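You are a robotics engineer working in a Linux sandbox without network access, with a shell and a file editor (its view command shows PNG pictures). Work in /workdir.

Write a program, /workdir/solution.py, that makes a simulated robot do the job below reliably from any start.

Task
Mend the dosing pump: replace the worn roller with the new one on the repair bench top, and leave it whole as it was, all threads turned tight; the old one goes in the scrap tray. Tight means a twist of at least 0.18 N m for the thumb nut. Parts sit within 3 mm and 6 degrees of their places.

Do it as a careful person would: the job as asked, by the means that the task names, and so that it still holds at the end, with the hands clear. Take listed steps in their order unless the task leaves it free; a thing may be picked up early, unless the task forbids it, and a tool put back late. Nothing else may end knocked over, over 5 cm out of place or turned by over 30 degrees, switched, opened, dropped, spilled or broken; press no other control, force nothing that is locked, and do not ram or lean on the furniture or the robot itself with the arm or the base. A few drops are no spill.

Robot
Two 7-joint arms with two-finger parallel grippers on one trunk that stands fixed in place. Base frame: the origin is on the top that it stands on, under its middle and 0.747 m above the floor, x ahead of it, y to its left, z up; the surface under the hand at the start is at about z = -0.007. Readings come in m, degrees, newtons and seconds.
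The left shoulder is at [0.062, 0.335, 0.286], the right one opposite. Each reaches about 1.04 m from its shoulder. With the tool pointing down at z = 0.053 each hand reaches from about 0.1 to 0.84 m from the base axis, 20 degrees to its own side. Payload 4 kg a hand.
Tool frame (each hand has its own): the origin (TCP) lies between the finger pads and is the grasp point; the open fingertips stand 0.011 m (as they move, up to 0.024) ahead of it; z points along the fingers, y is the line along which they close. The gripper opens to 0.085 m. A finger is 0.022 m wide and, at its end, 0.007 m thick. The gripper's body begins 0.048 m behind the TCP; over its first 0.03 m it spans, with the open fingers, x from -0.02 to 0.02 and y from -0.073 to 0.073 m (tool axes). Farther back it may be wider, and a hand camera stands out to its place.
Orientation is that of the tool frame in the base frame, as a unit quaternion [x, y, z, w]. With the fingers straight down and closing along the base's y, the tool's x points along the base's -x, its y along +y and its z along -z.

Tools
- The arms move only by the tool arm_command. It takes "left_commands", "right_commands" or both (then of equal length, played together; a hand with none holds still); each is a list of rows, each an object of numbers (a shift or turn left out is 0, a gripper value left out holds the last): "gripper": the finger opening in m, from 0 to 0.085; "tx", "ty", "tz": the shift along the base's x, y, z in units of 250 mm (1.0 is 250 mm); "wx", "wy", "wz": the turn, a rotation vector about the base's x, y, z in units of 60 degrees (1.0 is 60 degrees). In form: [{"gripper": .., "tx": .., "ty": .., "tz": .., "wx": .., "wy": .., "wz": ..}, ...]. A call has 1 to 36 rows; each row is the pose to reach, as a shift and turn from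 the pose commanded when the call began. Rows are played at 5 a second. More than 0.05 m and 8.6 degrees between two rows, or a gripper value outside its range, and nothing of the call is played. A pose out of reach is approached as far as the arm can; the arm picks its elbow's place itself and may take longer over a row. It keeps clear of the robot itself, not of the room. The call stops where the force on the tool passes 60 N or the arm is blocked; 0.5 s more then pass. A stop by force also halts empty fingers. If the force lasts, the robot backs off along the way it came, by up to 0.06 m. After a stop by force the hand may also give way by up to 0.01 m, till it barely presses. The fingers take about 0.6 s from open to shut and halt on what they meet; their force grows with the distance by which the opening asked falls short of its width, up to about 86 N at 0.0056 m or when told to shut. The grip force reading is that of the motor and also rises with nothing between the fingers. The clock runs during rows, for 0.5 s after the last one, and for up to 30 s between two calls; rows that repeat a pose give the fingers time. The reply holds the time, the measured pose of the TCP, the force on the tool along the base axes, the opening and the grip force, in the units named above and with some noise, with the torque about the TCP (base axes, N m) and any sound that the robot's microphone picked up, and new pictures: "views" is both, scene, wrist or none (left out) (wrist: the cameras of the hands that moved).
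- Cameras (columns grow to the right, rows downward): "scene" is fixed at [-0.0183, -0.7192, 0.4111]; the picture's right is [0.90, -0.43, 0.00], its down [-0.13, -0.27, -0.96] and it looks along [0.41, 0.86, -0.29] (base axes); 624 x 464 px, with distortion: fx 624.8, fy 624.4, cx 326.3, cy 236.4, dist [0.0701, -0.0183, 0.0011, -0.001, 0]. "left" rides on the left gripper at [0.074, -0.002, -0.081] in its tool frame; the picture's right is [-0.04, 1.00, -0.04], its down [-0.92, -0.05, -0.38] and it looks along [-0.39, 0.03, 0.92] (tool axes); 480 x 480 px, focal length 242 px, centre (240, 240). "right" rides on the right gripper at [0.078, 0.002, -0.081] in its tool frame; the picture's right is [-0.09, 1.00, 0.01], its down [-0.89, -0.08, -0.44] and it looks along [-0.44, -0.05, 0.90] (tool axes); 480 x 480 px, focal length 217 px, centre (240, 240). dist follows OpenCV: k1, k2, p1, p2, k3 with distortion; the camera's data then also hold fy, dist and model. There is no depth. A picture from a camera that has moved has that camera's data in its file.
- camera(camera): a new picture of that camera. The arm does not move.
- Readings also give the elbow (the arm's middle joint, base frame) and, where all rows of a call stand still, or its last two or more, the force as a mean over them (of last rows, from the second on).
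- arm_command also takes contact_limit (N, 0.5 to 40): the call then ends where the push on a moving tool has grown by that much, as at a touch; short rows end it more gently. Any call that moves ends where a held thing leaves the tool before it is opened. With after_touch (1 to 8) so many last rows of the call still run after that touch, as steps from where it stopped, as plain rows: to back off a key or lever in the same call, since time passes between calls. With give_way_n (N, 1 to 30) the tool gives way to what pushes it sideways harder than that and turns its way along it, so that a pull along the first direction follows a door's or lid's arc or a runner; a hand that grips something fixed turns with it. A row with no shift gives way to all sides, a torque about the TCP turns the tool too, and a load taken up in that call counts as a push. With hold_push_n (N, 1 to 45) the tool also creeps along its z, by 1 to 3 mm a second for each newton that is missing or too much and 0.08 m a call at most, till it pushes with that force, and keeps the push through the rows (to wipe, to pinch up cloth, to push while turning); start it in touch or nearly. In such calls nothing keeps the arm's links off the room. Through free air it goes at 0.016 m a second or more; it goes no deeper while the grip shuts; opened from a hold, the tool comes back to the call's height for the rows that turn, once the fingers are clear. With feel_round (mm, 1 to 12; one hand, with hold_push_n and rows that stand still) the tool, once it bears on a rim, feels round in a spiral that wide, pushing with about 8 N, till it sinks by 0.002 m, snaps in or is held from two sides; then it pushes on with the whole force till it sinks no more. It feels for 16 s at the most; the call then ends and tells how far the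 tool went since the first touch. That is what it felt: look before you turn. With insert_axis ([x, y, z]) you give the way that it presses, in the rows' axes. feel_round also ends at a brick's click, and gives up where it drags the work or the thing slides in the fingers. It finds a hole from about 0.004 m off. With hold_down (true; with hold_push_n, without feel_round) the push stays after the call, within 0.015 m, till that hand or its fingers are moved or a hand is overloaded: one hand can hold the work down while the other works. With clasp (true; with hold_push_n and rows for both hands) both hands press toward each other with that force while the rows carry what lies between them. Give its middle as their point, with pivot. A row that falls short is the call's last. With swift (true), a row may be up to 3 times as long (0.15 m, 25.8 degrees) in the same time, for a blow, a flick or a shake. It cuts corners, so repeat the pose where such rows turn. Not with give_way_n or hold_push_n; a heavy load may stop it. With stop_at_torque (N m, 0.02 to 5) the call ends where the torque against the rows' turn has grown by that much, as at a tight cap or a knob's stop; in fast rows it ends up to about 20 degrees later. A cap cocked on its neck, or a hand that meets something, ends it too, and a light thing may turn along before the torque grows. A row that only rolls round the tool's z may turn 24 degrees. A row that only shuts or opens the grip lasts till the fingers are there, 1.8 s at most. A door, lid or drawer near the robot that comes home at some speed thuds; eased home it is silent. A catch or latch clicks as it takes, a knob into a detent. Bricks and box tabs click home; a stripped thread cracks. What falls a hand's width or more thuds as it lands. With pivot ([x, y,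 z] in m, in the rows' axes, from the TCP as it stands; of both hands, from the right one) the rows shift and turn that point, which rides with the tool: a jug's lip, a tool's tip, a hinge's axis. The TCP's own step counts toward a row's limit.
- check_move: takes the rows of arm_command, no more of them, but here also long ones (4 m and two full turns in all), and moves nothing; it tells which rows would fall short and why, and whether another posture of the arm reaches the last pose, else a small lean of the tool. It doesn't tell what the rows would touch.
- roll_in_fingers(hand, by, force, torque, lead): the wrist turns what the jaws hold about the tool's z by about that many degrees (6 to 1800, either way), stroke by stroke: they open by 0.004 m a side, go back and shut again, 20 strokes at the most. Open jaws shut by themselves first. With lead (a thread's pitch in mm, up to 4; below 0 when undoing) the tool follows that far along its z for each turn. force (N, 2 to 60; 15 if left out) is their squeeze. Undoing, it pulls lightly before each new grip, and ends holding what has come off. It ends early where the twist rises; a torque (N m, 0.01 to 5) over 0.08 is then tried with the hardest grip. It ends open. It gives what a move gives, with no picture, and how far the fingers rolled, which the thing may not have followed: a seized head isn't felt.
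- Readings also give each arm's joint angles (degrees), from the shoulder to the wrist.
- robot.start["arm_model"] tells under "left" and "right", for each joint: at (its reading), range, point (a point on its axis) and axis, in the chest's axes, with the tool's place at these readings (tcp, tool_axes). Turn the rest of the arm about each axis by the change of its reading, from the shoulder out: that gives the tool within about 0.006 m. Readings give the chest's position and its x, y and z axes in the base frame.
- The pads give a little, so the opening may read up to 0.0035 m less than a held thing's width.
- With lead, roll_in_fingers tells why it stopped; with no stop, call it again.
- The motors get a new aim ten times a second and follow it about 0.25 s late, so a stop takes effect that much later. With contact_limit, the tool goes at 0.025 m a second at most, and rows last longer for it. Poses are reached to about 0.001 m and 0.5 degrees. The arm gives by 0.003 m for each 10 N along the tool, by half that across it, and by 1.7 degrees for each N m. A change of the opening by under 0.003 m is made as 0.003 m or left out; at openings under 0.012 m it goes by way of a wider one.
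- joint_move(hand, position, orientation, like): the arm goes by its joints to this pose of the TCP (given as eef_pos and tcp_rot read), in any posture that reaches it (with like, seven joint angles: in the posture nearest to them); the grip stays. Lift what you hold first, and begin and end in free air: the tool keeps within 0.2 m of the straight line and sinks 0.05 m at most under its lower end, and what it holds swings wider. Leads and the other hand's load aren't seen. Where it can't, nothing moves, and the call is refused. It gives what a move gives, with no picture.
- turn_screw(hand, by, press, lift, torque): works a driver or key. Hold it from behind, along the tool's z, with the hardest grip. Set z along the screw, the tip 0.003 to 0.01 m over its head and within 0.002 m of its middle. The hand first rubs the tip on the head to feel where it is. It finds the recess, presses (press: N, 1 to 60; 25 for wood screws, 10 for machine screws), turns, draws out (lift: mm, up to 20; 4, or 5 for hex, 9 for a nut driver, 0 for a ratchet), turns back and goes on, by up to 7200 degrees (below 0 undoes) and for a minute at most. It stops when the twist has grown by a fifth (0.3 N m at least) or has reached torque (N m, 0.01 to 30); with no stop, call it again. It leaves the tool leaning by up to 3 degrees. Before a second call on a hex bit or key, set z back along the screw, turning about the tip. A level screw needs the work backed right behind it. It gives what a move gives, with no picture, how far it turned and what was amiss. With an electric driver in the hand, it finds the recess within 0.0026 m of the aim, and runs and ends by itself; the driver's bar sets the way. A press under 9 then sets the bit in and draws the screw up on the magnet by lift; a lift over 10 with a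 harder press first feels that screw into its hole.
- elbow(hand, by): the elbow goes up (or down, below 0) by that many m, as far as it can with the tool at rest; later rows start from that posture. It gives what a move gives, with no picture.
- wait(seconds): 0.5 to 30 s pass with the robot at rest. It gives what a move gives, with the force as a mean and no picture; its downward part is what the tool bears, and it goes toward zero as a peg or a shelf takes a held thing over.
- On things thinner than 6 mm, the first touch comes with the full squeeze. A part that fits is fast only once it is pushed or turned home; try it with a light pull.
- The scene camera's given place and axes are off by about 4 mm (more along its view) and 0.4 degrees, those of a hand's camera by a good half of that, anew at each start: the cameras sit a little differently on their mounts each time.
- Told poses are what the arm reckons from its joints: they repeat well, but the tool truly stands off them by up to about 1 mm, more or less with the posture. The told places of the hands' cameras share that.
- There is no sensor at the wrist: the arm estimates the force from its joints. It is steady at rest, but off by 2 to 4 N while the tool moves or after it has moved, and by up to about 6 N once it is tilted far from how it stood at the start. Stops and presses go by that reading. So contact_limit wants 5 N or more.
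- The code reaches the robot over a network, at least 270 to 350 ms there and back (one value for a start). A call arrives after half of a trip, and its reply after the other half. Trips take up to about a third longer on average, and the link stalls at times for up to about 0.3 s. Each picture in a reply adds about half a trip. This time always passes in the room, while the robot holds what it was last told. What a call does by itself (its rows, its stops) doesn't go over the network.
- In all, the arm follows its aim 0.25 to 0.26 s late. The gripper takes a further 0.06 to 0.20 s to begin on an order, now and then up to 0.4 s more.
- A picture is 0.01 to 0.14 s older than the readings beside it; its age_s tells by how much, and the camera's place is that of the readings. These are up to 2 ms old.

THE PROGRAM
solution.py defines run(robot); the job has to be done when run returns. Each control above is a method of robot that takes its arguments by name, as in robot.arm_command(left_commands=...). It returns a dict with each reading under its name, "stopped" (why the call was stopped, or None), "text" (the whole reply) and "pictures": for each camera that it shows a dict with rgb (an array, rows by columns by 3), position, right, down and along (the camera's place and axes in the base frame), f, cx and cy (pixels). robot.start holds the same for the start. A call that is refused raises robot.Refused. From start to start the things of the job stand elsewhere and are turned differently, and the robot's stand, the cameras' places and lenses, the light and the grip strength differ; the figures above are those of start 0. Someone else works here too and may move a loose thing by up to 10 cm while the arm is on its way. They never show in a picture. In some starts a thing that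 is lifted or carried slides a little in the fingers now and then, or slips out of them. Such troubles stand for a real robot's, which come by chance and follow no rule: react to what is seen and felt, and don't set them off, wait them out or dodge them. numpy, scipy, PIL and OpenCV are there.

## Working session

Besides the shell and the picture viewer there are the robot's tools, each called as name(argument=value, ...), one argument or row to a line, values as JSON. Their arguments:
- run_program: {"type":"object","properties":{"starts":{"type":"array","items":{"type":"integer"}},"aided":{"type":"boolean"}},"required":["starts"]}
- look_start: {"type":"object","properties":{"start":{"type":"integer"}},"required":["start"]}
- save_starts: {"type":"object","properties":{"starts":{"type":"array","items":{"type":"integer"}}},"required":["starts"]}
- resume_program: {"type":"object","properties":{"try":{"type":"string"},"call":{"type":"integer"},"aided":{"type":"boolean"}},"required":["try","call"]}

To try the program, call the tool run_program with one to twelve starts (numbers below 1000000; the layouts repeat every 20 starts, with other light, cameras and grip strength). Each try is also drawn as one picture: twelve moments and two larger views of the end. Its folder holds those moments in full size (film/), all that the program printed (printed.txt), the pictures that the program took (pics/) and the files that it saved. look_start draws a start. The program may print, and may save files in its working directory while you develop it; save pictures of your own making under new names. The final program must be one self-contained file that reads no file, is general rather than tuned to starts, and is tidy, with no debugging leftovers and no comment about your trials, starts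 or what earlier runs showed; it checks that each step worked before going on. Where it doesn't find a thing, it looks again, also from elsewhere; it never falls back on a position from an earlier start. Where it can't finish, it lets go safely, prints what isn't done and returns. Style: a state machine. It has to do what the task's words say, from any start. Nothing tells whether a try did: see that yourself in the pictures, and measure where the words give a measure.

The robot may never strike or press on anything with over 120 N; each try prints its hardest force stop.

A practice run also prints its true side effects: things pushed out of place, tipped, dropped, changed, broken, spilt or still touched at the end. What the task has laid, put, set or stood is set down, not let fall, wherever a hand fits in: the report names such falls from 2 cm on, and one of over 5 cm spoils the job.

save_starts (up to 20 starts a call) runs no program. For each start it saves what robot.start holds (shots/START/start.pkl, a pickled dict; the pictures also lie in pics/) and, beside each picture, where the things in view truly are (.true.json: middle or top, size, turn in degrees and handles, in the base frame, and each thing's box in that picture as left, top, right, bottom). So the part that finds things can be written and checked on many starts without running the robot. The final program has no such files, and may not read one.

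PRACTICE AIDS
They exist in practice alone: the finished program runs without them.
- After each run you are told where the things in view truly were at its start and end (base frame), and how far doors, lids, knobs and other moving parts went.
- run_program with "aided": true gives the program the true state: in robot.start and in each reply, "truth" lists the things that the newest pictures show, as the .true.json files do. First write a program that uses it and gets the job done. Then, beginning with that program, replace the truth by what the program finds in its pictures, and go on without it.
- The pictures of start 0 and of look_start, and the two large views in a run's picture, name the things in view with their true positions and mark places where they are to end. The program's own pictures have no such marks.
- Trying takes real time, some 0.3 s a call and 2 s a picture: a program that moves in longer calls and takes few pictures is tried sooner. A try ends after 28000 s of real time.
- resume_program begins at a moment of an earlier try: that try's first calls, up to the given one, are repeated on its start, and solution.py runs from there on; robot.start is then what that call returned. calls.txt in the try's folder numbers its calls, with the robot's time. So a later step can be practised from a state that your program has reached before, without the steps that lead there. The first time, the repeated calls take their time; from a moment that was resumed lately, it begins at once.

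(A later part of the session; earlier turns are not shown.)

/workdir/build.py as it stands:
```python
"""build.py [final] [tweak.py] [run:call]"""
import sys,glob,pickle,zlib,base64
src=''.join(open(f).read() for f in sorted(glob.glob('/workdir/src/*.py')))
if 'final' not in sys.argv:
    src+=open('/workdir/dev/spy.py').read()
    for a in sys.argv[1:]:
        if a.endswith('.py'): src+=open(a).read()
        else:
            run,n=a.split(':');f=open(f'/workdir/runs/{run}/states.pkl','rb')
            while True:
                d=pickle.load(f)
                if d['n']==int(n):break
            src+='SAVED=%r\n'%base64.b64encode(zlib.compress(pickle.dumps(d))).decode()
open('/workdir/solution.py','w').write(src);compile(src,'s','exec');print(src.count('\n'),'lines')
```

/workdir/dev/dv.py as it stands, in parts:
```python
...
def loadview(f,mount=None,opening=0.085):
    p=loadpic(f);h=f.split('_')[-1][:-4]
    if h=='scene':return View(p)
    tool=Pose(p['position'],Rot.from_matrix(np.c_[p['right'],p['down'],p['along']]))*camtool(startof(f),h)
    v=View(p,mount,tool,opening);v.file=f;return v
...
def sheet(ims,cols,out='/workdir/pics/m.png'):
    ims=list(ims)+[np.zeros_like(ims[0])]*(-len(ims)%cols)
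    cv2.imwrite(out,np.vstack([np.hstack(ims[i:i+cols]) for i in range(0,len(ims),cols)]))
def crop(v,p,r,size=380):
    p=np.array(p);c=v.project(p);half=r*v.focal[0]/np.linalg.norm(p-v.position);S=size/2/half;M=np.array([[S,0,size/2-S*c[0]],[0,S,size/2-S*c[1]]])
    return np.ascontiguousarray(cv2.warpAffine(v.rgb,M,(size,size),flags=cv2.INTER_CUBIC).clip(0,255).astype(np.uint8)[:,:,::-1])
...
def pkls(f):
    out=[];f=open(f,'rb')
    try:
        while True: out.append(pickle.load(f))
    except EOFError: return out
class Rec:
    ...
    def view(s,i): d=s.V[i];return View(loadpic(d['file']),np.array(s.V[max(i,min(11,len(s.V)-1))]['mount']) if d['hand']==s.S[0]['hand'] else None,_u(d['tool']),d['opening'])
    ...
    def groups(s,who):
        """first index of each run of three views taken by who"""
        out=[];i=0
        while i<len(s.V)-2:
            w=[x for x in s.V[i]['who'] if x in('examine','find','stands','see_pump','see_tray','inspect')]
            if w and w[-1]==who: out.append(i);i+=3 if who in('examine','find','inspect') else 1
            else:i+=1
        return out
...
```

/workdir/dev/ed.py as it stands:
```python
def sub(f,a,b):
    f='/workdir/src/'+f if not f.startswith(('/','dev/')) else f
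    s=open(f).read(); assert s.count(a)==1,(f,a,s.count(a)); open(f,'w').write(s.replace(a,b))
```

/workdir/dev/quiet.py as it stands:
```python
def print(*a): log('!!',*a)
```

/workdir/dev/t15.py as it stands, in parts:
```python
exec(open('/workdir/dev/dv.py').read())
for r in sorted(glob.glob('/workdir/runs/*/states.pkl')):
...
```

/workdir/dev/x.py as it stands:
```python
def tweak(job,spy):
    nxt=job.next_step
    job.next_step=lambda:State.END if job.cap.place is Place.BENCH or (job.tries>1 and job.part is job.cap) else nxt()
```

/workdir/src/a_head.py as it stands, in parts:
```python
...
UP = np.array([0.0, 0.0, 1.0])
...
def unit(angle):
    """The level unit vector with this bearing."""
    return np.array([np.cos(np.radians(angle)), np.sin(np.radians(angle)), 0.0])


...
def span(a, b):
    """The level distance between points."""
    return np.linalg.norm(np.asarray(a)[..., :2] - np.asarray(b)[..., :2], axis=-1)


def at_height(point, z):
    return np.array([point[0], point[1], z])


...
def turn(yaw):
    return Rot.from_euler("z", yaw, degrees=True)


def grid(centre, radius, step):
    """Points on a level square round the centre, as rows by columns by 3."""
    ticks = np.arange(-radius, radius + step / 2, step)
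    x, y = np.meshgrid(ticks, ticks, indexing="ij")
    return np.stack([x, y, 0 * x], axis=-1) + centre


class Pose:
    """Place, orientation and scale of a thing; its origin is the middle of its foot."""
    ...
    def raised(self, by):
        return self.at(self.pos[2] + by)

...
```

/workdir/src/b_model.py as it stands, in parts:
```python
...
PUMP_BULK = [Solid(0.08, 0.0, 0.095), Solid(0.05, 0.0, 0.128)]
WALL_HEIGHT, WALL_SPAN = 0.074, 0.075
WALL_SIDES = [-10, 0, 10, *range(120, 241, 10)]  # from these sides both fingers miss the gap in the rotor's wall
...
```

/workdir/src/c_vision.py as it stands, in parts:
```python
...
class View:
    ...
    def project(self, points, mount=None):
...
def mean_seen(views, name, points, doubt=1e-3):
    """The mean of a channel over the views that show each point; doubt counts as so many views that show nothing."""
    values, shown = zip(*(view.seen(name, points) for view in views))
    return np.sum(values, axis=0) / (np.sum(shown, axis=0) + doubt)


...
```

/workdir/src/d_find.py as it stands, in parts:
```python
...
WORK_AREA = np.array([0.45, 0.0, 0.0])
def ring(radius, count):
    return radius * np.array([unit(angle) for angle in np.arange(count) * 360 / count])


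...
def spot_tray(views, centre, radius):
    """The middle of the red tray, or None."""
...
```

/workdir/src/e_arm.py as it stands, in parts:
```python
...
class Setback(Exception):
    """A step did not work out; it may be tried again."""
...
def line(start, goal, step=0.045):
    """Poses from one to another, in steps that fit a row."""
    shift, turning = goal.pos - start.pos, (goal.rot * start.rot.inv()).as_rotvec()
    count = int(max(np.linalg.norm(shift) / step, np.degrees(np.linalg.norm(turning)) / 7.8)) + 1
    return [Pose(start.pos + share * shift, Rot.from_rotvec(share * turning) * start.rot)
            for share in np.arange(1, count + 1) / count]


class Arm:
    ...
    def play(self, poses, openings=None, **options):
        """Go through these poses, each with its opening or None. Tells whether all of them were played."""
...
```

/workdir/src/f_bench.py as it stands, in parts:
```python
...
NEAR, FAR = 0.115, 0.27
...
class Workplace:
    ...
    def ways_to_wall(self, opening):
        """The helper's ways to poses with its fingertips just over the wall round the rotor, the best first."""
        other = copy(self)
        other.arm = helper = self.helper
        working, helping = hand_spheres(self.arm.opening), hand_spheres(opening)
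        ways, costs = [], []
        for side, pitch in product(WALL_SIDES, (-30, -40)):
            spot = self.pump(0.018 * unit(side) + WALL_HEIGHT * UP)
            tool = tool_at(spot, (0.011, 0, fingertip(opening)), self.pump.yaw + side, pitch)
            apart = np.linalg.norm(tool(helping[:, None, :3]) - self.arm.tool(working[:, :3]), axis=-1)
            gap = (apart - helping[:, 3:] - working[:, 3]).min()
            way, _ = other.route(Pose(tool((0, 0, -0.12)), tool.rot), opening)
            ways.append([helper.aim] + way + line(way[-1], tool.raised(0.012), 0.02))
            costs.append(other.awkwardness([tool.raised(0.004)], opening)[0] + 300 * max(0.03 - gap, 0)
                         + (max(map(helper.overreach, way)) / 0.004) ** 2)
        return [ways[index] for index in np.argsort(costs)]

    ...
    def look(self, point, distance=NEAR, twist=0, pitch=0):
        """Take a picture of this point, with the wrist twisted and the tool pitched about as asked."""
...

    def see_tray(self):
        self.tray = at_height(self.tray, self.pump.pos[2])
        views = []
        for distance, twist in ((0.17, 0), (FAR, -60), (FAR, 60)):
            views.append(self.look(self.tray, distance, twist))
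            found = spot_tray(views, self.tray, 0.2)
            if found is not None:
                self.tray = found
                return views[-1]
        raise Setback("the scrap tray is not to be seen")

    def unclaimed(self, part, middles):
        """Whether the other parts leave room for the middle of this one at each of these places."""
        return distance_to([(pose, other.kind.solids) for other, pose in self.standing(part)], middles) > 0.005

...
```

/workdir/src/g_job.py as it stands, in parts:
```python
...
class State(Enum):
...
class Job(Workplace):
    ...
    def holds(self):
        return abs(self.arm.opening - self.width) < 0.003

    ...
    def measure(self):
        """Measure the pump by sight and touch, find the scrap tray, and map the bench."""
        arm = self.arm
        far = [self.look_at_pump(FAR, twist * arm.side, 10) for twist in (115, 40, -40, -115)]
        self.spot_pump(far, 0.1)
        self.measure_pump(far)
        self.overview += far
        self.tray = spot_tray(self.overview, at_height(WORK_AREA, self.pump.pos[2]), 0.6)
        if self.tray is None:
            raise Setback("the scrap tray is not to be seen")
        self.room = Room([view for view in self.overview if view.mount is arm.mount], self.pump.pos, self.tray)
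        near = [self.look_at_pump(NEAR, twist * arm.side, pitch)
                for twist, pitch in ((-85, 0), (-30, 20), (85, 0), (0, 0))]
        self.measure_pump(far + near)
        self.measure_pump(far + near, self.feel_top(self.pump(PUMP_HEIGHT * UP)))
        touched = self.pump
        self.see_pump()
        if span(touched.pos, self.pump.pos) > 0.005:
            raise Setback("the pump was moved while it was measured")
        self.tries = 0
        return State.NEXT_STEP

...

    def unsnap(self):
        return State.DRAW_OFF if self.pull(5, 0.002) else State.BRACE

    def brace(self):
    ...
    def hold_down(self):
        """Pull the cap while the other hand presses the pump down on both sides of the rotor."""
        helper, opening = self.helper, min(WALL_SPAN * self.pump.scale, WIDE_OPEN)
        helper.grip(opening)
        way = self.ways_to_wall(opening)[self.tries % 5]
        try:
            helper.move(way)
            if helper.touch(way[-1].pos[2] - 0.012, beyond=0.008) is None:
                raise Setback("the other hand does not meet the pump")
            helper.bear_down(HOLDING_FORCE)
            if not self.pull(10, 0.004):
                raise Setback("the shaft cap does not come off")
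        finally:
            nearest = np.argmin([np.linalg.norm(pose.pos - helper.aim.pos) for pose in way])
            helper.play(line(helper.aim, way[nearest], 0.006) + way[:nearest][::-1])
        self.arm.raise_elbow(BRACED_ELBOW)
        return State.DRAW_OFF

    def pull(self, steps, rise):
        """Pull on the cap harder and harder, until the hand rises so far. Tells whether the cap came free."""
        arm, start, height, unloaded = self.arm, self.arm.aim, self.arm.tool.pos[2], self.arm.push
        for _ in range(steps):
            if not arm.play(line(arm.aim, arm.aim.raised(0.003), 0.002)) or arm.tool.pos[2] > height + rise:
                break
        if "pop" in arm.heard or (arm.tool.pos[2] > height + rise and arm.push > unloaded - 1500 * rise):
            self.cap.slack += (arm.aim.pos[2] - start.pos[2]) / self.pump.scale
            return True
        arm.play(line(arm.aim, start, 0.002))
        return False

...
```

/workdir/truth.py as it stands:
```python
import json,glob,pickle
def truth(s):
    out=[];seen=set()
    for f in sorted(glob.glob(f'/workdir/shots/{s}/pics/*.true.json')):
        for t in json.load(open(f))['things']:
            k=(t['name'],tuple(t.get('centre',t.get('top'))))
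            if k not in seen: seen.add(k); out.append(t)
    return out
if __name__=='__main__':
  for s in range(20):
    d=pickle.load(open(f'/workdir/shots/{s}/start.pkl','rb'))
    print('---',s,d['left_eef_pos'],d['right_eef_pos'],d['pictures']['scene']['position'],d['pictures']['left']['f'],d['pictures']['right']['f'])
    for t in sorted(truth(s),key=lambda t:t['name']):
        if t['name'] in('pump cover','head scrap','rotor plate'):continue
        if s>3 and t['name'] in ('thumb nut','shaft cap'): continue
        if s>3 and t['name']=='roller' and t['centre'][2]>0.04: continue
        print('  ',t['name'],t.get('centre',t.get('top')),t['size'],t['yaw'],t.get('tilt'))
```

```bash
cd /workdir && cat > f.sh <<'E'
#!/bin/bash
sed -E 's/ q[-0-9,]+ e/ e/; s/stopped in row/ST/; s/\((left|right) hand\)//; s/; the commanded.*//; s/ t[0-9]+ \[/ [/; s/ T-?0\.[0-9]+//' | cut -c1-${W:-170}
E
chmod +x f.sh; awk '/# UNSNAP/{c=1} c' runs/033_start76/log.txt | head -60 | ./f.sh
```

```text
# UNSNAP shaft cap call 143 real 747
  144 pull<unsnap 2 [415.9 -102.1 122.4] h33.4 p-0 w15.9 g92 F[1 0 -7] e2 
  145 pull<unsnap 2 [416.8 -102.4 125.5] h33.4 p-0 w15.9 g91 F[1 -0 -8] e2 
  146 pull<unsnap 3 [417.2 -101.5 122.6] h33.4 p-0 w15.9 g91 F[-1 -1 0] e2 
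# BRACE shaft cap call 146 real 756
  147 grip<let_go<brace 1 [417.3 -101.4 122.6] h33.4 p-0 w28.4 g0 F[1 0 1] e2 
  148 let_go<brace 3 [416.5 -101.6 148.2] h33.4 p0 w28.4 g0 F[2 0 2] e2 
  149 travel<look 4 [378.9 -126.5 177.9] h33.4 p-0 w85.3 g0 F[-0 1 2] e1 
  150 PIC right
 = pump [417.0 -101.3 -9.7] y11.37 s0.9706 [0.0 0.0 0.0] [-0.5 -1.9 1.8] | true [417.0 -103.0] y11.0 t0 z[-0.009, 0.104]
  151 travel<straddle 7 [406.7 -108.1 145.6] h33.3 p30 w30.7 g0 F[1 1 1] e-1 
  152 feel<straddle<brace 2 [406.9 -107.8 120.5] h33.4 p30 w30.7 g0 F[2 1 2] e-2 
  153 raise_elbow<brace 0 [406.6 -108.0 120.4] h33.3 p30 w30.7 g0 F[2 -0 1] e-25 
  154 grip<squeeze<brace 1 [406.6 -108.1 120.4] h33.4 p30 w15.9 g92 F[2 -0 2] e-25 
# HOLD_DOWN shaft cap call 154 real 766
  155 grip<hold_down 1 [199.3 650.0 400.0] h150.1 p-0 w73.1 g0 F[-1 -0 2] e-2 
  156 hold_down 36 [460.0 -64.1 132.9] h41.4 p-40 w73.1 g0 F[0 -0 0] e13 
  157 hold_down 3 [430.8 -88.9 92.4] h41.4 p-40 w73.1 g0 F[-0 0 1] e14 
  158 feel<touch<hold_down 1 [431.5 -88.8 87.1] h41.4 p-40 w73.1 g0 F[-1 0 1] e14 
  159 feel<touch<hold_down 12 [431.2 -88.6 80.5] h41.4 p-40 w73.1 g0 F[-1 0 2] e14 TOUCH10
  160 bear_down<hold_down 4 [432.0 -89.8 80.2] h41.3 p-40 w73.1 g7 F[-3 3 20] e14 
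  161 bear_down<hold_down 3 [432.1 -90.0 80.1] h41.3 p-40 w73.7 g11 F[-3 5 31] e14 
  162 bear_down<hold_down 2 [432.1 -90.1 80.0] h41.3 p-40 w73.7 g12 F[-3 4 37] e14 
  163 bear_down<hold_down 1 [432.1 -90.1 80.0] h41.3 p-40 w73.7 g13 F[-3 4 41] e14 
  164 bear_down<hold_down 1 [432.1 -90.0 80.0] h41.3 p-40 w73.7 g12 F[-2 2 43] e14 
  165 bear_down<hold_down 1 [431.9 -89.9 79.9] h41.3 p-40 w73.7 g13 F[-1 -0 42] e14 
  166 pull<hold_down 2 [407.2 -107.9 120.4] h32.7 p29 w15.9 g92 F[5 2 -5] e-25 
  167 pull<hold_down 2 [407.1 -107.9 120.6] h32.7 p29 w15.9 g92 F[6 4 -12] e-25 
  168 pull<hold_down 2 [407.1 -107.9 120.6] h32.7 p29 w15.9 g91 F[8 5 -19] e-25 
  169 pull<hold_down 2 [406.2 -108.9 120.6] h32.8 p28 w15.9 g92 F[7 6 -26] e-25 
  170 pull<hold_down 2 [405.8 -109.4 120.7] h32.5 p28 w15.9 g92 F[6 5 -32] e-25 
  171 pull<hold_down 2 [406.2 -107.7 138.9] h33.1 p30 w15.9 g91 F[1 1 2] e-24  heard: pop
  172 hold_down 36 [390.0 575.5 334.2] h119.5 p-11 w72.5 g0 F[-0 -1 1] e-2 
  173 hold_down 9 [199.1 649.4 399.5] h150.2 p0 w71.9 g0 F[-0 -1 2] e-1 
  174 raise_elbow<hold_down 0 [406.9 -107.7 138.9] h33.0 p30 w15.9 g92 F[2 1 1] e-3 
# DRAW_OFF shaft cap call 174 real 914
  175 feel<draw_off 5 [406.4 -107.9 146.5] h33.0 p30 w15.9 g92 F[2 1 2] e-2 
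  176 feel<draw_off 4 [407.3 -108.0 156.3] h33.0 p30 w15.9 g92 F[2 2 2] e-0 
# SET_DOWN shaft cap call 176 real 917
  177 travel<lay 10 [599.7 -16.1 45.7] h30.7 p29 w15.9 g92 F[0 1 2] e0 
  178 feel<touch<lay 2 [599.5 -15.8 21.6] h30.6 p29 w15.9 g92 F[2 0 2] e-0 
  179 feel<touch<lay 16 [599.7 -15.8 17.8] h30.7 p29 w15.9 g92 F[2 -0 3] e-0 TOUCH8
  180 grip<let_go<lay 1 [599.8 -15.8 17.7] h30.7 p29 w28.4 g0 F[2 0 2] e-0 
  181 let_go<lay 3 [599.1 -16.0 42.9] h30.7 p29 w28.7 g0 F[1 1 2] e0 
  182 travel<look 7 [571.4 -33.4 125.1] h30.7 p0 w84.7 g0 F[0 -1 1] e2 
  183 PIC right
 = part shaft cap True ASTRAY [609.6 -9.8 -9.8] y8.8 t0 ax35 | true [610.0 -10.0] y15.0 t0 z[-0.009, 0.004]
!! Not done: the shaft cap is not upright on the bench; the rotor plate is not upright on the bench; the worn roller is not in the scrap tray; the new roller is not on th
```

```bash
cd /workdir && sed -n '/^def spot_tray/,/^def [a-z]/p' src/d_find.py; grep -n "red" src/c_vision.py | head; grep -B8 -m1 "scrap tray is not" runs/032_start70/log.txt | ./f.sh; cat dev/t15.py; python3 - <<'E'
exec(open('/workdir/dev/dv.py').read())
r=Rec('032_start70');g=r.groups('see_tray')[:3];print(g,r.S[0]['tray'])
ims=[r.view(i).rgb[:,:,::-1].astype(np.uint8) for i in g]
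ims+=[np.repeat((r.view(i).maps['red']*255).astype(np.uint8)[...,None],3,2) for i in g]
sheet([cv2.resize(i,(360,360)) for i in ims],3)
E
python3 build.py dev/quiet.py dev/x.py 032_start72:138
```

```text
def spot_tray(views, centre, radius):
    """The middle of the red tray, or None."""
    step = 0.005
    places = grid(centre, radius, step)
    red = mean_seen(views, "red", places + 0.02 * UP, doubt=0.3) > 0.5
    red = ndimage.binary_opening(ndimage.binary_fill_holes(red), iterations=3)
    labels, count = ndimage.label(red)
    areas = np.bincount(labels.ravel())[1:] * step ** 2
    if not count or areas.max() < 0.004:
        return None
    return places[labels == 1 + np.argmin(np.abs(areas - 0.012))].mean(axis=0)


def blob_score(views, kind, scale, middles):
15:    "red shade": lambda r, g, b: r - (g + b) / 2,
20:    "red": lambda r, g, b: (ramp(ratio(r, g), 0.45, 0.75) * ramp(ratio(r, b), 0.3, 0.6) * ramp(r, 35, 60)
100:def covered(pixels, outline, margin):
123:                keep &= ~covered(where, other, 1.5)
 = part rotor plate True ASTRAY [420.1 230.0 -4.3] y-176.9 t0 ax1 | true [420.0 236.0] y-177.0 t0 z[-0.004, 0.011]
# NEXT_STEP rotor plate call 170 real 835
  171 travel<look 13 [494.1 534.2 275.4] h41.0 p-0 w85.2 g0 F[2 2 -1] e3 
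  172 PIC left
  173 travel<look 13 [490.4 588.7 268.1] h-33.8 p0 w85.2 g0 F[2 1 -2] e7 
  174 PIC left
  175 travel<look 20 [525.6 518.7 284.5] h86.0 p-0 w85.2 g0 F[3 2 0] e1 
  176 PIC left
!! NEXT_STEP: the scrap tray is not to be seen
exec(open('/workdir/dev/dv.py').read())
for r in sorted(glob.glob('/workdir/runs/*/states.pkl')):
    run=r.split('/')[3];S=pkls(r)
    if not S or S[0]['n']>60: continue
    fs=[f for f in sorted(glob.glob(f'/workdir/runs/{run}/pics/*.png')) if '/000_' not in f][:6]
    V=[loadview(f) for f in fs];c=at_height(WORK_AREA,S[0]['pump'][0][2])
    places=grid(c,0.6,0.005);red=mean_seen(V,'red',places+0.02*UP,doubt=0.3)>0.5
    lab,n=ndimage.label(ndimage.binary_opening(ndimage.binary_fill_holes(red),iterations=3))
    t=spot_tray(V,c,0.6)
    print(run,mm(t-S[0]['tray']) if t is not None else None,np.bincount(lab.ravel())[1:]*0.25)
[26, 27, 28] [0.528100858369099, 0.5637875536480694, 0.0038380472353152385]
1741 linesTraceback (most recent call last):
  File "<stdin>", line 4, in <module>
KeyError: 'red'
```

View /workdir/pics/m.png

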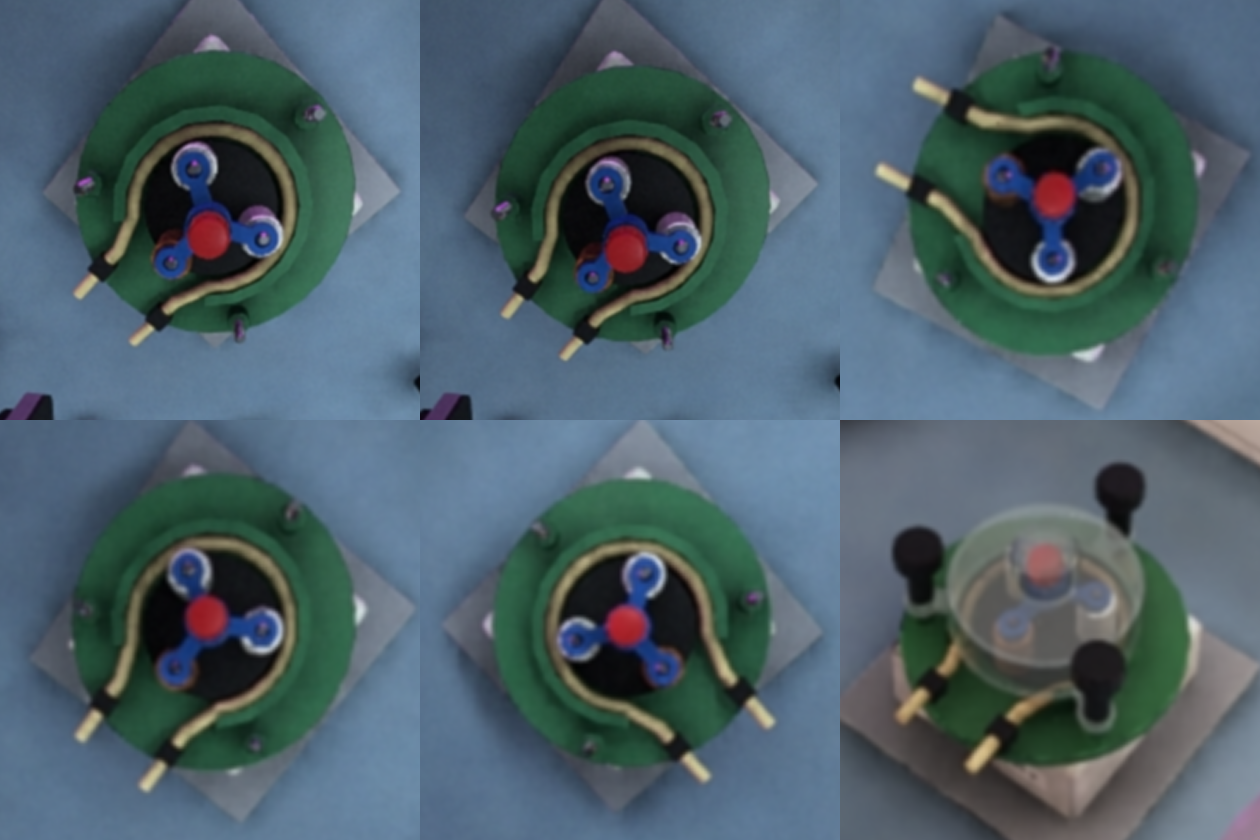

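resume_program(
  try="032_start72",
  call=138,
  aided=true,
)

```text
start 72: the program ran to its end; ended at 624 s after 46 calls; force stops 0; side effects: none; picture: runs/034_start72/film.png
truly, at the start (base frame, m): roller middle [0.411, 0.154, 0.007], turned 13.0 degrees; roller middle [0.5, -0.051, 0.07], turned -173.0 degrees; roller middle [0.542, -0.046, 0.07], turned -173.0 degrees; rotor plate middle [0.519, -0.03, 0.089], turned -173.0 degrees; pump cover middle [0.521, -0.047, 0.091], turned -173.0 degrees; shaft cap middle [0.52, -0.036, 0.105], turned -173.0 degrees; thumb nut middle [0.527, -0.096, 0.09], turned -1.0 degrees; thumb nut middle [0.568, 0.001, 0.09], turned 68.0 degrees; thumb nut middle [0.464, -0.013, 0.091], turned 83.0 degrees; worn roller middle [0.516, -0.012, 0.07], turned -173.0 degrees; head scrap top [0.806, 0.035, -0.001], turned 155.0 degrees; pump body middle [0.519, -0.035, 0.051], turned -173.0 degrees; leaflet middle [0.556, -0.335, 0.123], turned 177.0 degrees
truly, at the end (base frame, m): roller middle [0.411, 0.154, 0.007], turned 13.0 degrees; roller middle [0.506, -0.048, 0.07], turned -168.0 degrees; roller middle [0.547, -0.039, 0.07], turned -169.0 degrees; rotor plate middle [0.523, -0.025, 0.089], turned -168.0 degrees; pump cover middle [0.676, 0.212, 0.02], turned -141.0 degrees; shaft cap middle [0.639, 0.1, 0.002], turned -154.0 degrees; thumb nut middle [0.32, -0.09, 0.015], turned -60.0 degrees; thumb nut middle [0.331, 0.04, 0.015], turned 11.0 degrees; thumb nut middle [0.53, 0.17, 0.015], turned 63.0 degrees; worn roller middle [0.519, -0.007, 0.07], turned -167.0 degrees; head scrap top [0.806, 0.035, -0.001], turned 155.0 degrees; pump body middle [0.523, -0.03, 0.051],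 turned -167.0 degrees; scrap tray middle [0.806, 0.035, 0.009], turned 155.0 degrees; leaflet middle [0.556, -0.335, 0.123], turned 177.0 degrees
```

```bash
cd /workdir && grep -E "pull<|bear_down|elbow|= pump|= part|!!" runs/034_start72/log.txt | head -40 | ./f.sh; python3 build.py dev/quiet.py dev/x.py 032_start67:138
```

```text
 = pump [520.3 -37.0 -5.7] y-168.77 s0.9578 [0.0 0.0 0.0] [0.0 -1.8 -2.5] | true [520.0 -35.0] y-168.0 t0 z[-0.005, 0.106]
  144 pull<unsnap 2 [519.9 -36.7 125.2] h-39.0 p-0 w15.7 g79 F[1 1 -6] e11 
  145 pull<unsnap 2 [520.0 -36.6 126.2] h-39.0 p-0 w15.7 g79 F[0 2 -13] e11 
  146 pull<unsnap 2 [520.6 -37.0 129.6] h-39.0 p-0 w15.7 g79 F[0 2 -12] e11 
  147 pull<unsnap 5 [520.5 -37.2 125.2] h-39.0 p-0 w15.7 g78 F[-1 2 -3] e11 
 = pump [520.9 -37.1 -5.7] y-169.09 s0.9578 [0.0 0.0 0.0] [0.0 -1.8 -2.5] | true [520.0 -35.0] y-169.0 t0 z[-0.005, 0.106]
  154 raise_elbow<brace 0 [512.0 -29.6 123.3] h-38.8 p30 w30.0 g0 F[0 1 -2] e24 
  160 bear_down<hold_down 4 [532.7 -50.9 84.0] h-48.9 p-40 w73.2 g6 F[-3 -6 19] e-12 
  161 bear_down<hold_down 3 [531.6 -50.7 82.2] h-49.4 p-40 w74.0 g9 F[-4 -5 29] e-12 
  162 bear_down<hold_down 2 [531.3 -50.8 82.0] h-49.3 p-40 w74.5 g14 F[-4 -6 35] e-12 
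  163 bear_down<hold_down 1 [531.2 -51.0 82.2] h-49.4 p-40 w73.7 g14 F[-5 -6 38] e-12 
  164 bear_down<hold_down 1 [531.2 -51.1 81.9] h-49.3 p-40 w74.0 g16 F[-4 -6 41] e-12 
  165 bear_down<hold_down 1 [530.9 -51.2 81.8] h-49.2 p-40 w74.5 g18 F[-3 -7 44] e-12 
  166 pull<hold_down 2 [513.4 -28.0 123.0] h-38.7 p30 w15.9 g79 F[4 0 -7] e24 
  167 pull<hold_down 2 [513.4 -27.8 123.1] h-38.7 p30 w15.9 g78 F[5 -1 -12] e24 
  168 pull<hold_down 2 [513.0 -27.3 123.5] h-38.6 p30 w15.9 g79 F[5 -0 -17] e24 
  169 pull<hold_down 2 [512.9 -27.1 123.6] h-38.7 p29 w15.9 g79 F[6 -1 -20] e24 
  170 pull<hold_down 2 [512.7 -26.4 123.6] h-38.6 p29 w15.9 g79 F[5 -1 -26] e24 
  171 pull<hold_down 2 [512.6 -26.0 123.7] h-38.4 p29 w15.9 g78 F[6 -1 -29] e24 
  172 pull<hold_down 2 [512.2 -25.5 123.8] h-38.5 p28 w15.9 g78 F[6 -1 -33] e24 
  173 pull<hold_down 2 [511.7 -29.4 146.7] h-38.9 p30 w15.9 g79 F[-0 0 -2] e24  heard: pop
  175 raise_elbow<hold_down 0 [511.2 -29.6 147.0] h-38.9 p30 w15.9 g79 F[-0 2 -1] e6 
 = part shaft cap True ASTRAY [639.6 99.7 -5.8] y-152.3 t0 ax-22 | true [639.0 100.0] y-154.0 t0 z[-0.005, 0.008]
!! Not done: the shaft cap is not upright on the bench; the rotor plate is not upright on the bench; the worn roller is not in the scrap tray; the new roller is not on th
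1741 lines
```

resume_program(
  try="032_start67",
  call=138,
  aided=true,
)

```text
start 67: the program ran to its end; ended at 723 s after 89 calls; force stops 0; side effects: none; picture: runs/035_start67/film.png
truly, at the start (base frame, m): roller middle [0.352, 0.06, 0.008], turned -128.0 degrees; roller middle [0.485, -0.025, 0.071], turned -170.0 degrees; roller middle [0.527, -0.018, 0.071], turned -170.0 degrees; rotor plate middle [0.503, -0.003, 0.091], turned -170.0 degrees; pump cover middle [0.506, -0.02, 0.093], turned -170.0 degrees; shaft cap middle [0.504, -0.009, 0.107], turned -170.0 degrees; thumb nut middle [0.514, -0.069, 0.092], turned -170.0 degrees; thumb nut middle [0.551, 0.03, 0.092], turned -170.0 degrees; thumb nut middle [0.447, 0.012, 0.093], turned -27.0 degrees; worn roller middle [0.5, 0.015, 0.071], turned -170.0 degrees; head scrap top [0.695, 0.062, 0.0], turned -169.0 degrees; leaflet middle [0.395, -0.279, 0.122], turned -170.0 degrees; pump body middle [0.504, -0.008, 0.052], turned -170.0 degrees; scrap tray middle [0.695, 0.062, 0.01], turned -169.0 degrees
truly, at the end (base frame, m): roller middle [0.352, 0.06, 0.008], turned -128.0 degrees; roller middle [0.484, -0.023, 0.071], turned -168.0 degrees; roller middle [0.526, -0.016, 0.071], turned -171.0 degrees; rotor plate middle [0.502, -0.001, 0.091], turned -171.0 degrees; pump cover middle [0.678, 0.261, 0.022], turned -139.0 degrees; shaft cap middle [0.62, 0.158, 0.003], turned -150.0 degrees; thumb nut middle [0.553, 0.189, 0.016], turned 163.0 degrees; thumb nut middle [0.43, 0.18, 0.016], turned 157.0 degrees; thumb nut middle [0.311, -0.071, 0.016], turned -93.0 degrees; worn roller middle [0.499, 0.017, 0.071], turned -171.0 degrees; head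 scrap top [0.695, 0.062, 0.0], turned -169.0 degrees; scrap tray middle [0.695, 0.062, 0.01], turned -169.0 degrees; pump body middle [0.503, -0.006, 0.052], turned -170.0 degrees; brass piston middle [0.247, -0.83, 0.02], turned -3.0 degrees
```

```bash
cd /workdir && grep -E "pull<|bear_down|elbow|= pump|= part|!!" runs/035_start67/log.txt | head -40 | ./f.sh
```

```text
 = pump [503.2 -8.6 -4.1] y-170.57 s0.9578 [0.0 0.0 0.0] [-2.7 -0.7 1.6] | true [503.0 -8.0] y-171.0 t0 z[-0.004, 0.108]
  144 pull<unsnap 2 [503.5 -8.9 126.7] h-37.8 p0 w16.0 g73 F[0 -0 -6] e11 
  145 pull<unsnap 2 [503.5 -8.9 126.7] h-37.8 p0 w16.0 g72 F[2 -1 -13] e11 
  146 pull<unsnap 2 [503.1 -8.6 126.6] h-37.8 p0 w16.0 g73 F[2 -2 -18] e11 
  147 pull<unsnap 2 [501.7 -7.2 126.7] h-37.8 p-0 w16.0 g73 F[0 1 -23] e11 
  148 pull<unsnap 2 [501.4 -7.6 126.8] h-37.8 p-0 w16.0 g73 F[-0 2 -26] e11 
  149 pull<unsnap 8 [502.0 -8.6 126.8] h-37.9 p-0 w16.0 g72 F[-7 7 2] e10 
 = pump [501.5 -7.9 -4.1] y-170.38 s0.9578 [0.0 0.0 0.0] [-2.7 -0.7 1.6] | true [501.0 -7.0] y-170.0 t0 z[-0.004, 0.108]
  156 raise_elbow<brace 0 [491.9 -0.4 124.8] h-38.0 p30 w29.6 g0 F[0 2 0] e24 
  162 bear_down<hold_down 4 [513.4 -23.1 85.8] h-50.3 p-40 w71.2 g7 F[-2 -6 21] e-13 
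  163 bear_down<hold_down 3 [513.5 -22.9 85.7] h-50.3 p-40 w71.6 g10 F[-3 -6 33] e-13 
  164 bear_down<hold_down 2 [513.6 -22.9 85.6] h-50.3 p-41 w71.6 g12 F[-2 -5 39] e-13 
  165 bear_down<hold_down 1 [513.6 -22.9 85.6] h-50.2 p-41 w72.0 g12 F[-3 -4 42] e-13 
  166 bear_down<hold_down 1 [513.6 -22.9 85.6] h-50.2 p-40 w72.0 g11 F[-0 -2 43] e-13 
  167 bear_down<hold_down 1 [513.5 -22.9 85.5] h-50.2 p-41 w72.0 g12 F[-1 -3 45] e-13 
  168 pull<hold_down 2 [491.3 -1.2 125.0] h-38.1 p30 w16.0 g73 F[0 1 -7] e24 
  169 pull<hold_down 2 [491.3 -1.3 125.1] h-38.0 p30 w16.0 g73 F[-0 2 -16] e24 
  170 pull<hold_down 2 [491.4 -1.3 125.2] h-38.1 p30 w16.0 g73 F[-1 2 -22] e24 
  171 pull<hold_down 2 [493.4 -2.0 125.1] h-37.9 p29 w16.0 g72 F[-2 4 -2] e24 ST 1 : the held thing left the tool
  172 pull<hold_down 2 [493.2 -1.7 125.0] h-37.8 p30 w16.0 g73 F[3 -0 1] e24 
!! HOLD_DOWN: the shaft cap does not come off
 = pump [503.7 -8.0 -4.1] y-170.28 s0.9578 [0.0 0.0 0.0] [-2.7 -0.7 1.6] | true [504.0 -8.0] y-170.0 t0 z[-0.004, 0.108]
  185 pull<unsnap 2 [503.4 -8.1 126.4] h-37.4 p-0 w16.0 g72 F[-4 1 -5] e1 
  186 pull<unsnap 2 [503.4 -8.1 126.4] h-37.4 p-0 w16.0 g72 F[-4 0 -13] e1 
  187 pull<unsnap 2 [503.4 -8.1 126.4] h-37.4 p-0 w16.0 g73 F[-2 -1 -18] e1 
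  188 pull<unsnap 2 [503.4 -6.9 126.5] h-37.4 p-0 w16.0 g73 F[-2 0 -22] e1 
  189 pull<unsnap 2 [502.8 -6.6 126.5] h-37.6 p-1 w16.0 g73 F[-0 1 -25] e1 
  190 pull<unsnap 8 [502.5 -6.4 126.5] h-37.6 p-1 w16.0 g73 F[-8 7 1] e1 
 = pump [502.6 -6.4 -4.1] y-170.45 s0.9578 [0.0 0.0 0.0] [-2.7 -0.7 1.6] | true [503.0 -6.0] y-170.0 t0 z[-0.004, 0.108]
  197 raise_elbow<brace 0 [493.3 1.4 124.9] h-37.8 p30 w30.4 g0 F[-0 2 0] e23 
  204 bear_down<hold_down 4 [515.6 -16.7 85.2] h-40.2 p-41 w72.8 g6 F[-2 -2 18] e-12 
  205 bear_down<hold_down 3 [517.1 -15.1 84.4] h-39.1 p-41 w71.6 g10 F[-1 -3 28] e-13 
  206 bear_down<hold_down 2 [517.2 -14.8 84.0] h-38.8 p-41 w72.4 g14 F[-2 -3 33] e-13 
  207 bear_down<hold_down 2 [517.2 -14.8 84.0] h-38.8 p-41 w72.4 g14 F[-1 -4 38] e-13 
  208 bear_down<hold_down 1 [517.2 -14.7 83.9] h-38.8 p-41 w72.4 g16 F[-2 -4 41] e-13 
  209 bear_down<hold_down 1 [517.3 -14.6 84.0] h-38.8 p-41 w72.8 g16 F[-1 -5 44] e-13 
  210 pull<hold_down 2 [492.5 0.3 125.2] h-37.8 p30 w16.0 g73 F[-0 2 -7] e23 
  211 pull<hold_down 2 [492.6 0.3 125.3] h-37.8 p30 w16.0 g73 F[-2 2 -17] e23 
  212 pull<hold_down 2 [492.7 0.2 125.3] h-37.7 p29 w16.0 g73 F[-2 2 -23] e23 
  213 pull<hold_down 2 [492.7 0.2 125.4] h-37.7 p29 w16.0 g73 F[-1 1 -29] e23 
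```

```bash
cd /workdir && sed -n 1,98p src/c_vision.py; sed -n '/^def mean_seen/,/^def [a-z]/p;/^def bench_mask/,/^class/p' src/c_vision.py src/d_find.py; python3 - <<'E'
exec(open('/workdir/dev/dv.py').read())
r=Rec('032_start70');V=[r.view(i) for i in range(6)]
ims=[v.rgb[:,:,::-1].astype(np.uint8) for v in V[:2]+V[3:5]]
c=at_height(WORK_AREA,r.S[0]['pump'][0][2]);places=grid(c,0.6,0.005)
red=mean_seen(V,'red',places+0.02*UP,doubt=0.3)
ims.append(np.repeat((red[::-1,::-1]*255).astype(np.uint8)[...,None],3,2))
r=Rec('032_start72');i=[k for k,d in enumerate(r.V) if d['n']==140][0];v=r.view(i);p=Pose((0.5203,-0.037,-0.0057),turn(-168.77-90),0.9578)
im=crop(v,p(0.074*UP),0.07,330);cc=v.project(p(0.074*UP));half=0.07*v.focal[0]/np.linalg.norm(p(0.074*UP)-v.position)
for rad in (0.04,0.045,0.05):
    for u in (v.project(p(ring(rad,24)+0.074*UP))-cc)*165/half+165: cv2.circle(im,(int(round(u[0])),int(round(u[1]))),1,(0,255,255),-1)
ims.append(im)
sheet([cv2.resize(i,(330,330)) for i in ims],3)
E
```

```text
# ----------------------------------------------------------------------------------------------------------------------
# Pictures
# ----------------------------------------------------------------------------------------------------------------------

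def ratio(a, b):
    return np.log((a + 6) / (b + 6))


# Shades fall across the outline of a thing; colours tell from 0 to 1 whether a pixel belongs to it.
CHANNELS = {
    "green shade": lambda r, g, b: g - (r + b) / 2,
    "warm shade": lambda r, g, b: r - b,
    "pale shade": lambda r, g, b: r - 0.7 * b,
    "haze shade": lambda r, g, b: 100 * ratio(r, b),
    "red shade": lambda r, g, b: r - (g + b) / 2,
    "orange shade": lambda r, g, b: np.minimum(r - g, g - b),
    "blue shade": lambda r, g, b: b - (r + g) / 2 - 0.3 * r,
    "dark shade": lambda r, g, b: -np.maximum(g, b),
    "green": lambda r, g, b: ramp(np.minimum(ratio(g, r), ratio(g, b)), 0.08, 0.22),
    "red": lambda r, g, b: (ramp(ratio(r, g), 0.45, 0.75) * ramp(ratio(r, b), 0.3, 0.6) * ramp(r, 35, 60)
                            * ramp((g - b) / np.maximum(r - b, 1), 0.32, 0.24)),
}


class View:
    """A picture with its camera. The mount is the correction of a hand camera's told place (shift and turn)."""

    def __init__(self, picture, mount=None, tool=None, opening=0.085):
        self.rgb = cv2.GaussianBlur(np.asarray(picture["rgb"], np.float32), (0, 0), 0.7)
        self.position = np.array(picture["position"], float)
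        self.axes = np.c_[picture["right"], picture["down"], picture["along"]]
        self.focal = np.array([picture["f"], picture.get("fy", picture["f"])])
        self.centre = np.array([picture["cx"], picture["cy"]]) - 0.5
        self.dist = picture.get("dist")
        self.mount = np.zeros(6) if mount is None else mount
        self.tool = tool
        self.maps = {"open": self._open_area(opening)}

    def _open_area(self, opening):
        """Where the picture shows the room rather than the gripper."""
        area = np.ones(self.rgb.shape[:2], np.float32)
        if self.tool is None:
            return area
        half, tip = opening / 2, fingertip(opening)
        pad = [(0.012, half, tip + 0.001), (0.012, half + 0.016, tip + 0.001),
               (0.012, half, tip - 0.04), (0.012, half + 0.022, tip - 0.04)]
        link = [(0.017, half - 0.002, tip - 0.034), (0.017, half + 0.03, tip - 0.034),
                (0.021, 0.004, -0.07), (0.021, 0.078, -0.05), (0.021, 0.078, -0.08)]
        palm = [(0.04, 0.0, -0.06), (0.04, 0.05, -0.06), (0.04, 0.0, -0.085), (0.04, 0.05, -0.085)]
        for side in (1, -1):
            for shape in (pad, link, palm):
                pixels = self.project(self.tool([(face * x, side * y, z) for x, y, z in shape for face in (1, -1)]))
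                cv2.fillConvexPoly(area, cv2.convexHull(np.clip(pixels, -5e3, 5e3).round().astype(np.int32)), 0.0)
        return cv2.erode(area, np.ones((3, 3) if self.mount.any() else (15, 15)))

    def project(self, points, mount=None):
        mount = self.mount if mount is None else mount
        local = (np.asarray(points) - self.position) @ self.axes - mount[:3]
        local = local - np.cross(mount[3:], local)
        flat = np.where(local[..., 2:] > 1e-3, local[..., :2] / np.maximum(local[..., 2:], 1e-3), 30.0)
        if self.dist is not None:
            radial = np.minimum((flat ** 2).sum(axis=-1, keepdims=True), 1.0)
            flat = flat * (1 + self.dist[0] * radial + self.dist[1] * radial ** 2 + self.dist[4] * radial ** 3)
        return self.centre + self.focal * flat

    def map(self, name):
        if name not in self.maps:
            self.maps[name] = CHANNELS[name](*np.moveaxis(self.rgb, -1, 0)).astype(np.float32)
        return self.maps[name]

    def sample(self, name, pixels):
        return ndimage.map_coordinates(self.map(name), [pixels[..., 1], pixels[..., 0]], order=1, cval=0.0)

    def shows(self, pixels):
        return self.sample("open", pixels) > 0.99

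    def seen(self, name, points):
        """The channel's value at these points of the room, and whether they are in view."""
        pixels = self.project(points)
        shown = self.shows(pixels)
        return self.sample(name, pixels) * shown, shown


def mean_seen(views, name, points, doubt=1e-3):
    """The mean of a channel over the views that show each point; doubt counts as so many views that show nothing."""
    values, shown = zip(*(view.seen(name, points) for view in views))
    return np.sum(values, axis=0) / (np.sum(shown, axis=0) + doubt)


def hull(view, pose, solid):
    """A solid's outline: its corners in the thing's frame and in the picture, and its sides' outward normals."""
    pixels = view.project(pose(solid.corners))
    order = cv2.convexHull(pixels.astype(np.float32), returnPoints=False)[:, 0]
    pixels = pixels[order]
    sides = np.roll(pixels, -1, axis=0) - pixels
    normals = np.c_[sides[:, 1], -sides[:, 0]] / (np.linalg.norm(sides, axis=1, keepdims=True) + 1e-9)
    return solid.corners[order], pixels, normals

def mean_seen(views, name, points, doubt=1e-3):
    """The mean of a channel over the views that show each point; doubt counts as so many views that show nothing."""
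    values, shown = zip(*(view.seen(name, points) for view in views))
    return np.sum(values, axis=0) / (np.sum(shown, axis=0) + doubt)


def hull(view, pose, solid):
def bench_mask(view, pump):
    """The smooth regions of a picture that join up with the bench top round the pump and have its hue."""
    smooth = np.log(cv2.GaussianBlur(view.rgb, (0, 0), 1.0) + 20)
    slope = np.hypot(*np.gradient(smooth, axis=(0, 1))).max(axis=-1)
    labels, _ = ndimage.label(ndimage.binary_erosion((slope < 0.03) & (view.map("open") > 0)))
    seeds = view.project(pump + np.vstack([ring(0.13, 200), ring(0.16, 100)]))
    hits = ndimage.map_coordinates(labels, seeds[:, ::-1].T, order=0)
    votes = np.bincount(hits[hits > 0], minlength=1)
    warmth = smooth[..., 0] - smooth[..., 2]
    bench = np.isin(labels, np.flatnonzero(votes > max(0.2 * votes.max(), 10)))
    return (bench & (warmth < np.median(warmth[labels == np.argmax(votes)]) + 0.2)).astype(np.float32)


class Room:
```

View /workdir/pics/m.png

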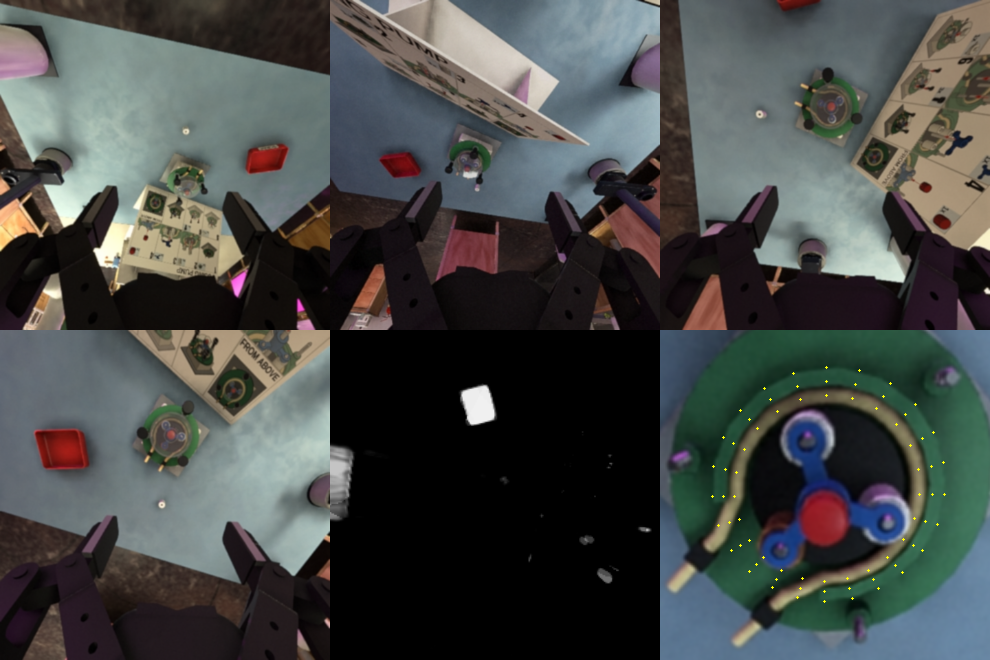

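```bash
cd /workdir && python3 - <<'E'
import sys; sys.path.insert(0,'dev')
from ed import sub
s=open('src/d_find.py').read()
a=s.index('def spot_tray');b=s.index('def blob_score')
s=s[:a]+'''def spot_trays(views, centre, radius):
    """The middles of the red patches that have about the tray's size, first those with the blue bench all round."""
    step = 0.005
    places = grid(centre, radius, step)
    red = mean_seen(views, "red", places + 0.02 * UP, doubt=0.3) > 0.5
    labels, count = ndimage.label(ndimage.binary_opening(ndimage.binary_fill_holes(red), iterations=3))
    patches = [places[labels == label + 1] for label in range(count)]
    middles = [patch.mean(axis=0) for patch in patches if 0.004 < len(patch) * step ** 2 < 0.03]
    return sorted(middles, key=lambda middle: np.median(mean_seen(views, "warm shade", middle + ring(0.09, 36))))


'''+s[b:]
open('src/d_find.py','w').write(s)
s=open('src/f_bench.py').read()
a=s.index('    def see_tray');b=s.index('    def unclaimed')
s=s[:a]+'''    def see_tray(self, places=None):
        """Find the tray anew, round where it was last or round one of these places, and return the picture."""
        for place in [self.tray] if places is None else places:
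            place, views = at_height(place, self.pump.pos[2]), []
            for distance, twist in ((0.17, 0), (FAR, -60), (FAR, 60)):
                views.append(self.look(place, distance, twist))
                found = spot_trays(views, place, 0.2)
                if found:
                    self.tray = found[0]
                    return views[-1]
        raise Setback("the scrap tray is not to be seen")

'''+s[b:]
open('src/f_bench.py','w').write(s)
sub('g_job.py','''        self.tray = spot_tray(self.overview, at_height(WORK_AREA, self.pump.pos[2]), 0.6)
        if self.tray is None:
            raise Setback("the scrap tray is not to be seen")
''','''        self.see_tray(spot_trays(self.overview, at_height(WORK_AREA, self.pump.pos[2]), 0.6))
''')
sub('b_model.py','0.074, 0.075','0.074, 0.07')
sub('f_bench.py','0.018 * unit(side)','0.016 * unit(side)')
sub('g_job.py','if self.pull(5, 0.002) else','if not self.tries and self.pull(20, 0.002) else')
sub('g_job.py','self.pull(10, 0.004)','self.pull(50, 0.004)')
sub('g_job.py','''    def pull(self, steps, rise):
        """Pull on the cap harder and harder, until the hand rises so far. Tells whether the cap came free."""
        arm, start, height, unloaded = self.arm, self.arm.aim, self.arm.tool.pos[2], self.arm.push
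        for _ in range(steps):
            if not arm.play(line(arm.aim, arm.aim.raised(0.003), 0.002)) or arm.tool.pos[2] > height + rise:
                break
        if "pop" in arm.heard or (arm.tool.pos[2] > height + rise and arm.push > unloaded - 1500 * rise):
''','''    def pull(self, force, rise):
        """Pull on the cap with up to this force, until the hand rises so far. Tells whether the pump stayed behind."""
        arm, start, height, unloaded = self.arm, self.arm.aim, self.arm.tool.pos[2], self.arm.push
        for _ in range(force // 3):
            arm.play(line(arm.aim, arm.aim.raised(0.003), 0.002))
            risen, load = arm.tool.pos[2] > height + rise, unloaded - arm.push
            if risen or load > force:
                break
        if not self.holds():
            raise Setback("the fingers slipped off the shaft cap")
        if "pop" in arm.heard or (risen and load < force / 8):
''')
sub('g_job.py','''    def unsnap(self):
''','''    def unsnap(self):
        """Try first whether the pump's weight is enough to pull the cap against."""
''')
E
cat > dev/t15.py <<'E'
exec(open('/workdir/dev/dv.py').read())
for r in sorted(glob.glob('/workdir/runs/0[23]*/states.pkl')):
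    run=r.split('/')[3];S=pkls(r)
    if not S or S[0]['n']>60: continue
    fs=[f for f in sorted(glob.glob(f'/workdir/runs/{run}/pics/*.png')) if '/000_' not in f][:6]
    V=[loadview(f) for f in fs];c=at_height(WORK_AREA,S[0]['pump'][0][2])
    T=spot_trays(V,c,0.6)
    print(run[9:],[('%.0f'%(1e3*span(t,S[0]['tray'])),'%.0f'%np.median(mean_seen(V,"warm shade",t+ring(0.09,36)))) for t in T],end='; ')
E
python3 dev/t15.py | tr -d "'"; awk 'length>120{print FILENAME": "FNR}' src/*.py
```

```text
43 [(4, -30)]; 48 [(1, -35)]; 51 [(5, -20)]; 56 [(4, -24)]; 25 [(3, -17)]; 26 [(4, -27)]; 27 [(4, -34)]; 29 [(1, -25)]; 31 [(1, -19)]; 35 [(3, -30)]; 25 [(2, -17)]; 27 [(5, -34)]; 30 [(4, -23)]; 31 [(3, -19), (748, 12)]; 32 [(3, -30)]; 35 [(3, -30)]; 25 [(2, -17)]; 33 [(2, -20)]; 34 [(1, -36)]; 37 [(7, -20)]; 38 [(1, -34), (610, 18)]; 39 [(2, -32)]; 64 [(4, -24)]; 66 [(4, -11)]; 67 [(4, -24)]; 68 [(0, -16)]; 69 [(2, -23), (697, 28)]; 70 [(561, -11), (12, 16)]; 71 [(1, -27)]; 72 [(0, -36)]; 73 [(8, -32)]; 74 [(1, -30), (528, 53)]; 75 [(1, -22)]; 76 [(3, -21)]; 77 [(6, -30)]; 
```

```bash
cd /workdir && cat > dev/tw.py <<'E'
def tweak(job,spy): job.unsnap=lambda:State.BRACE
E
python3 build.py dev/quiet.py dev/tw.py; nproc
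```

```text
1740 lines
2
```

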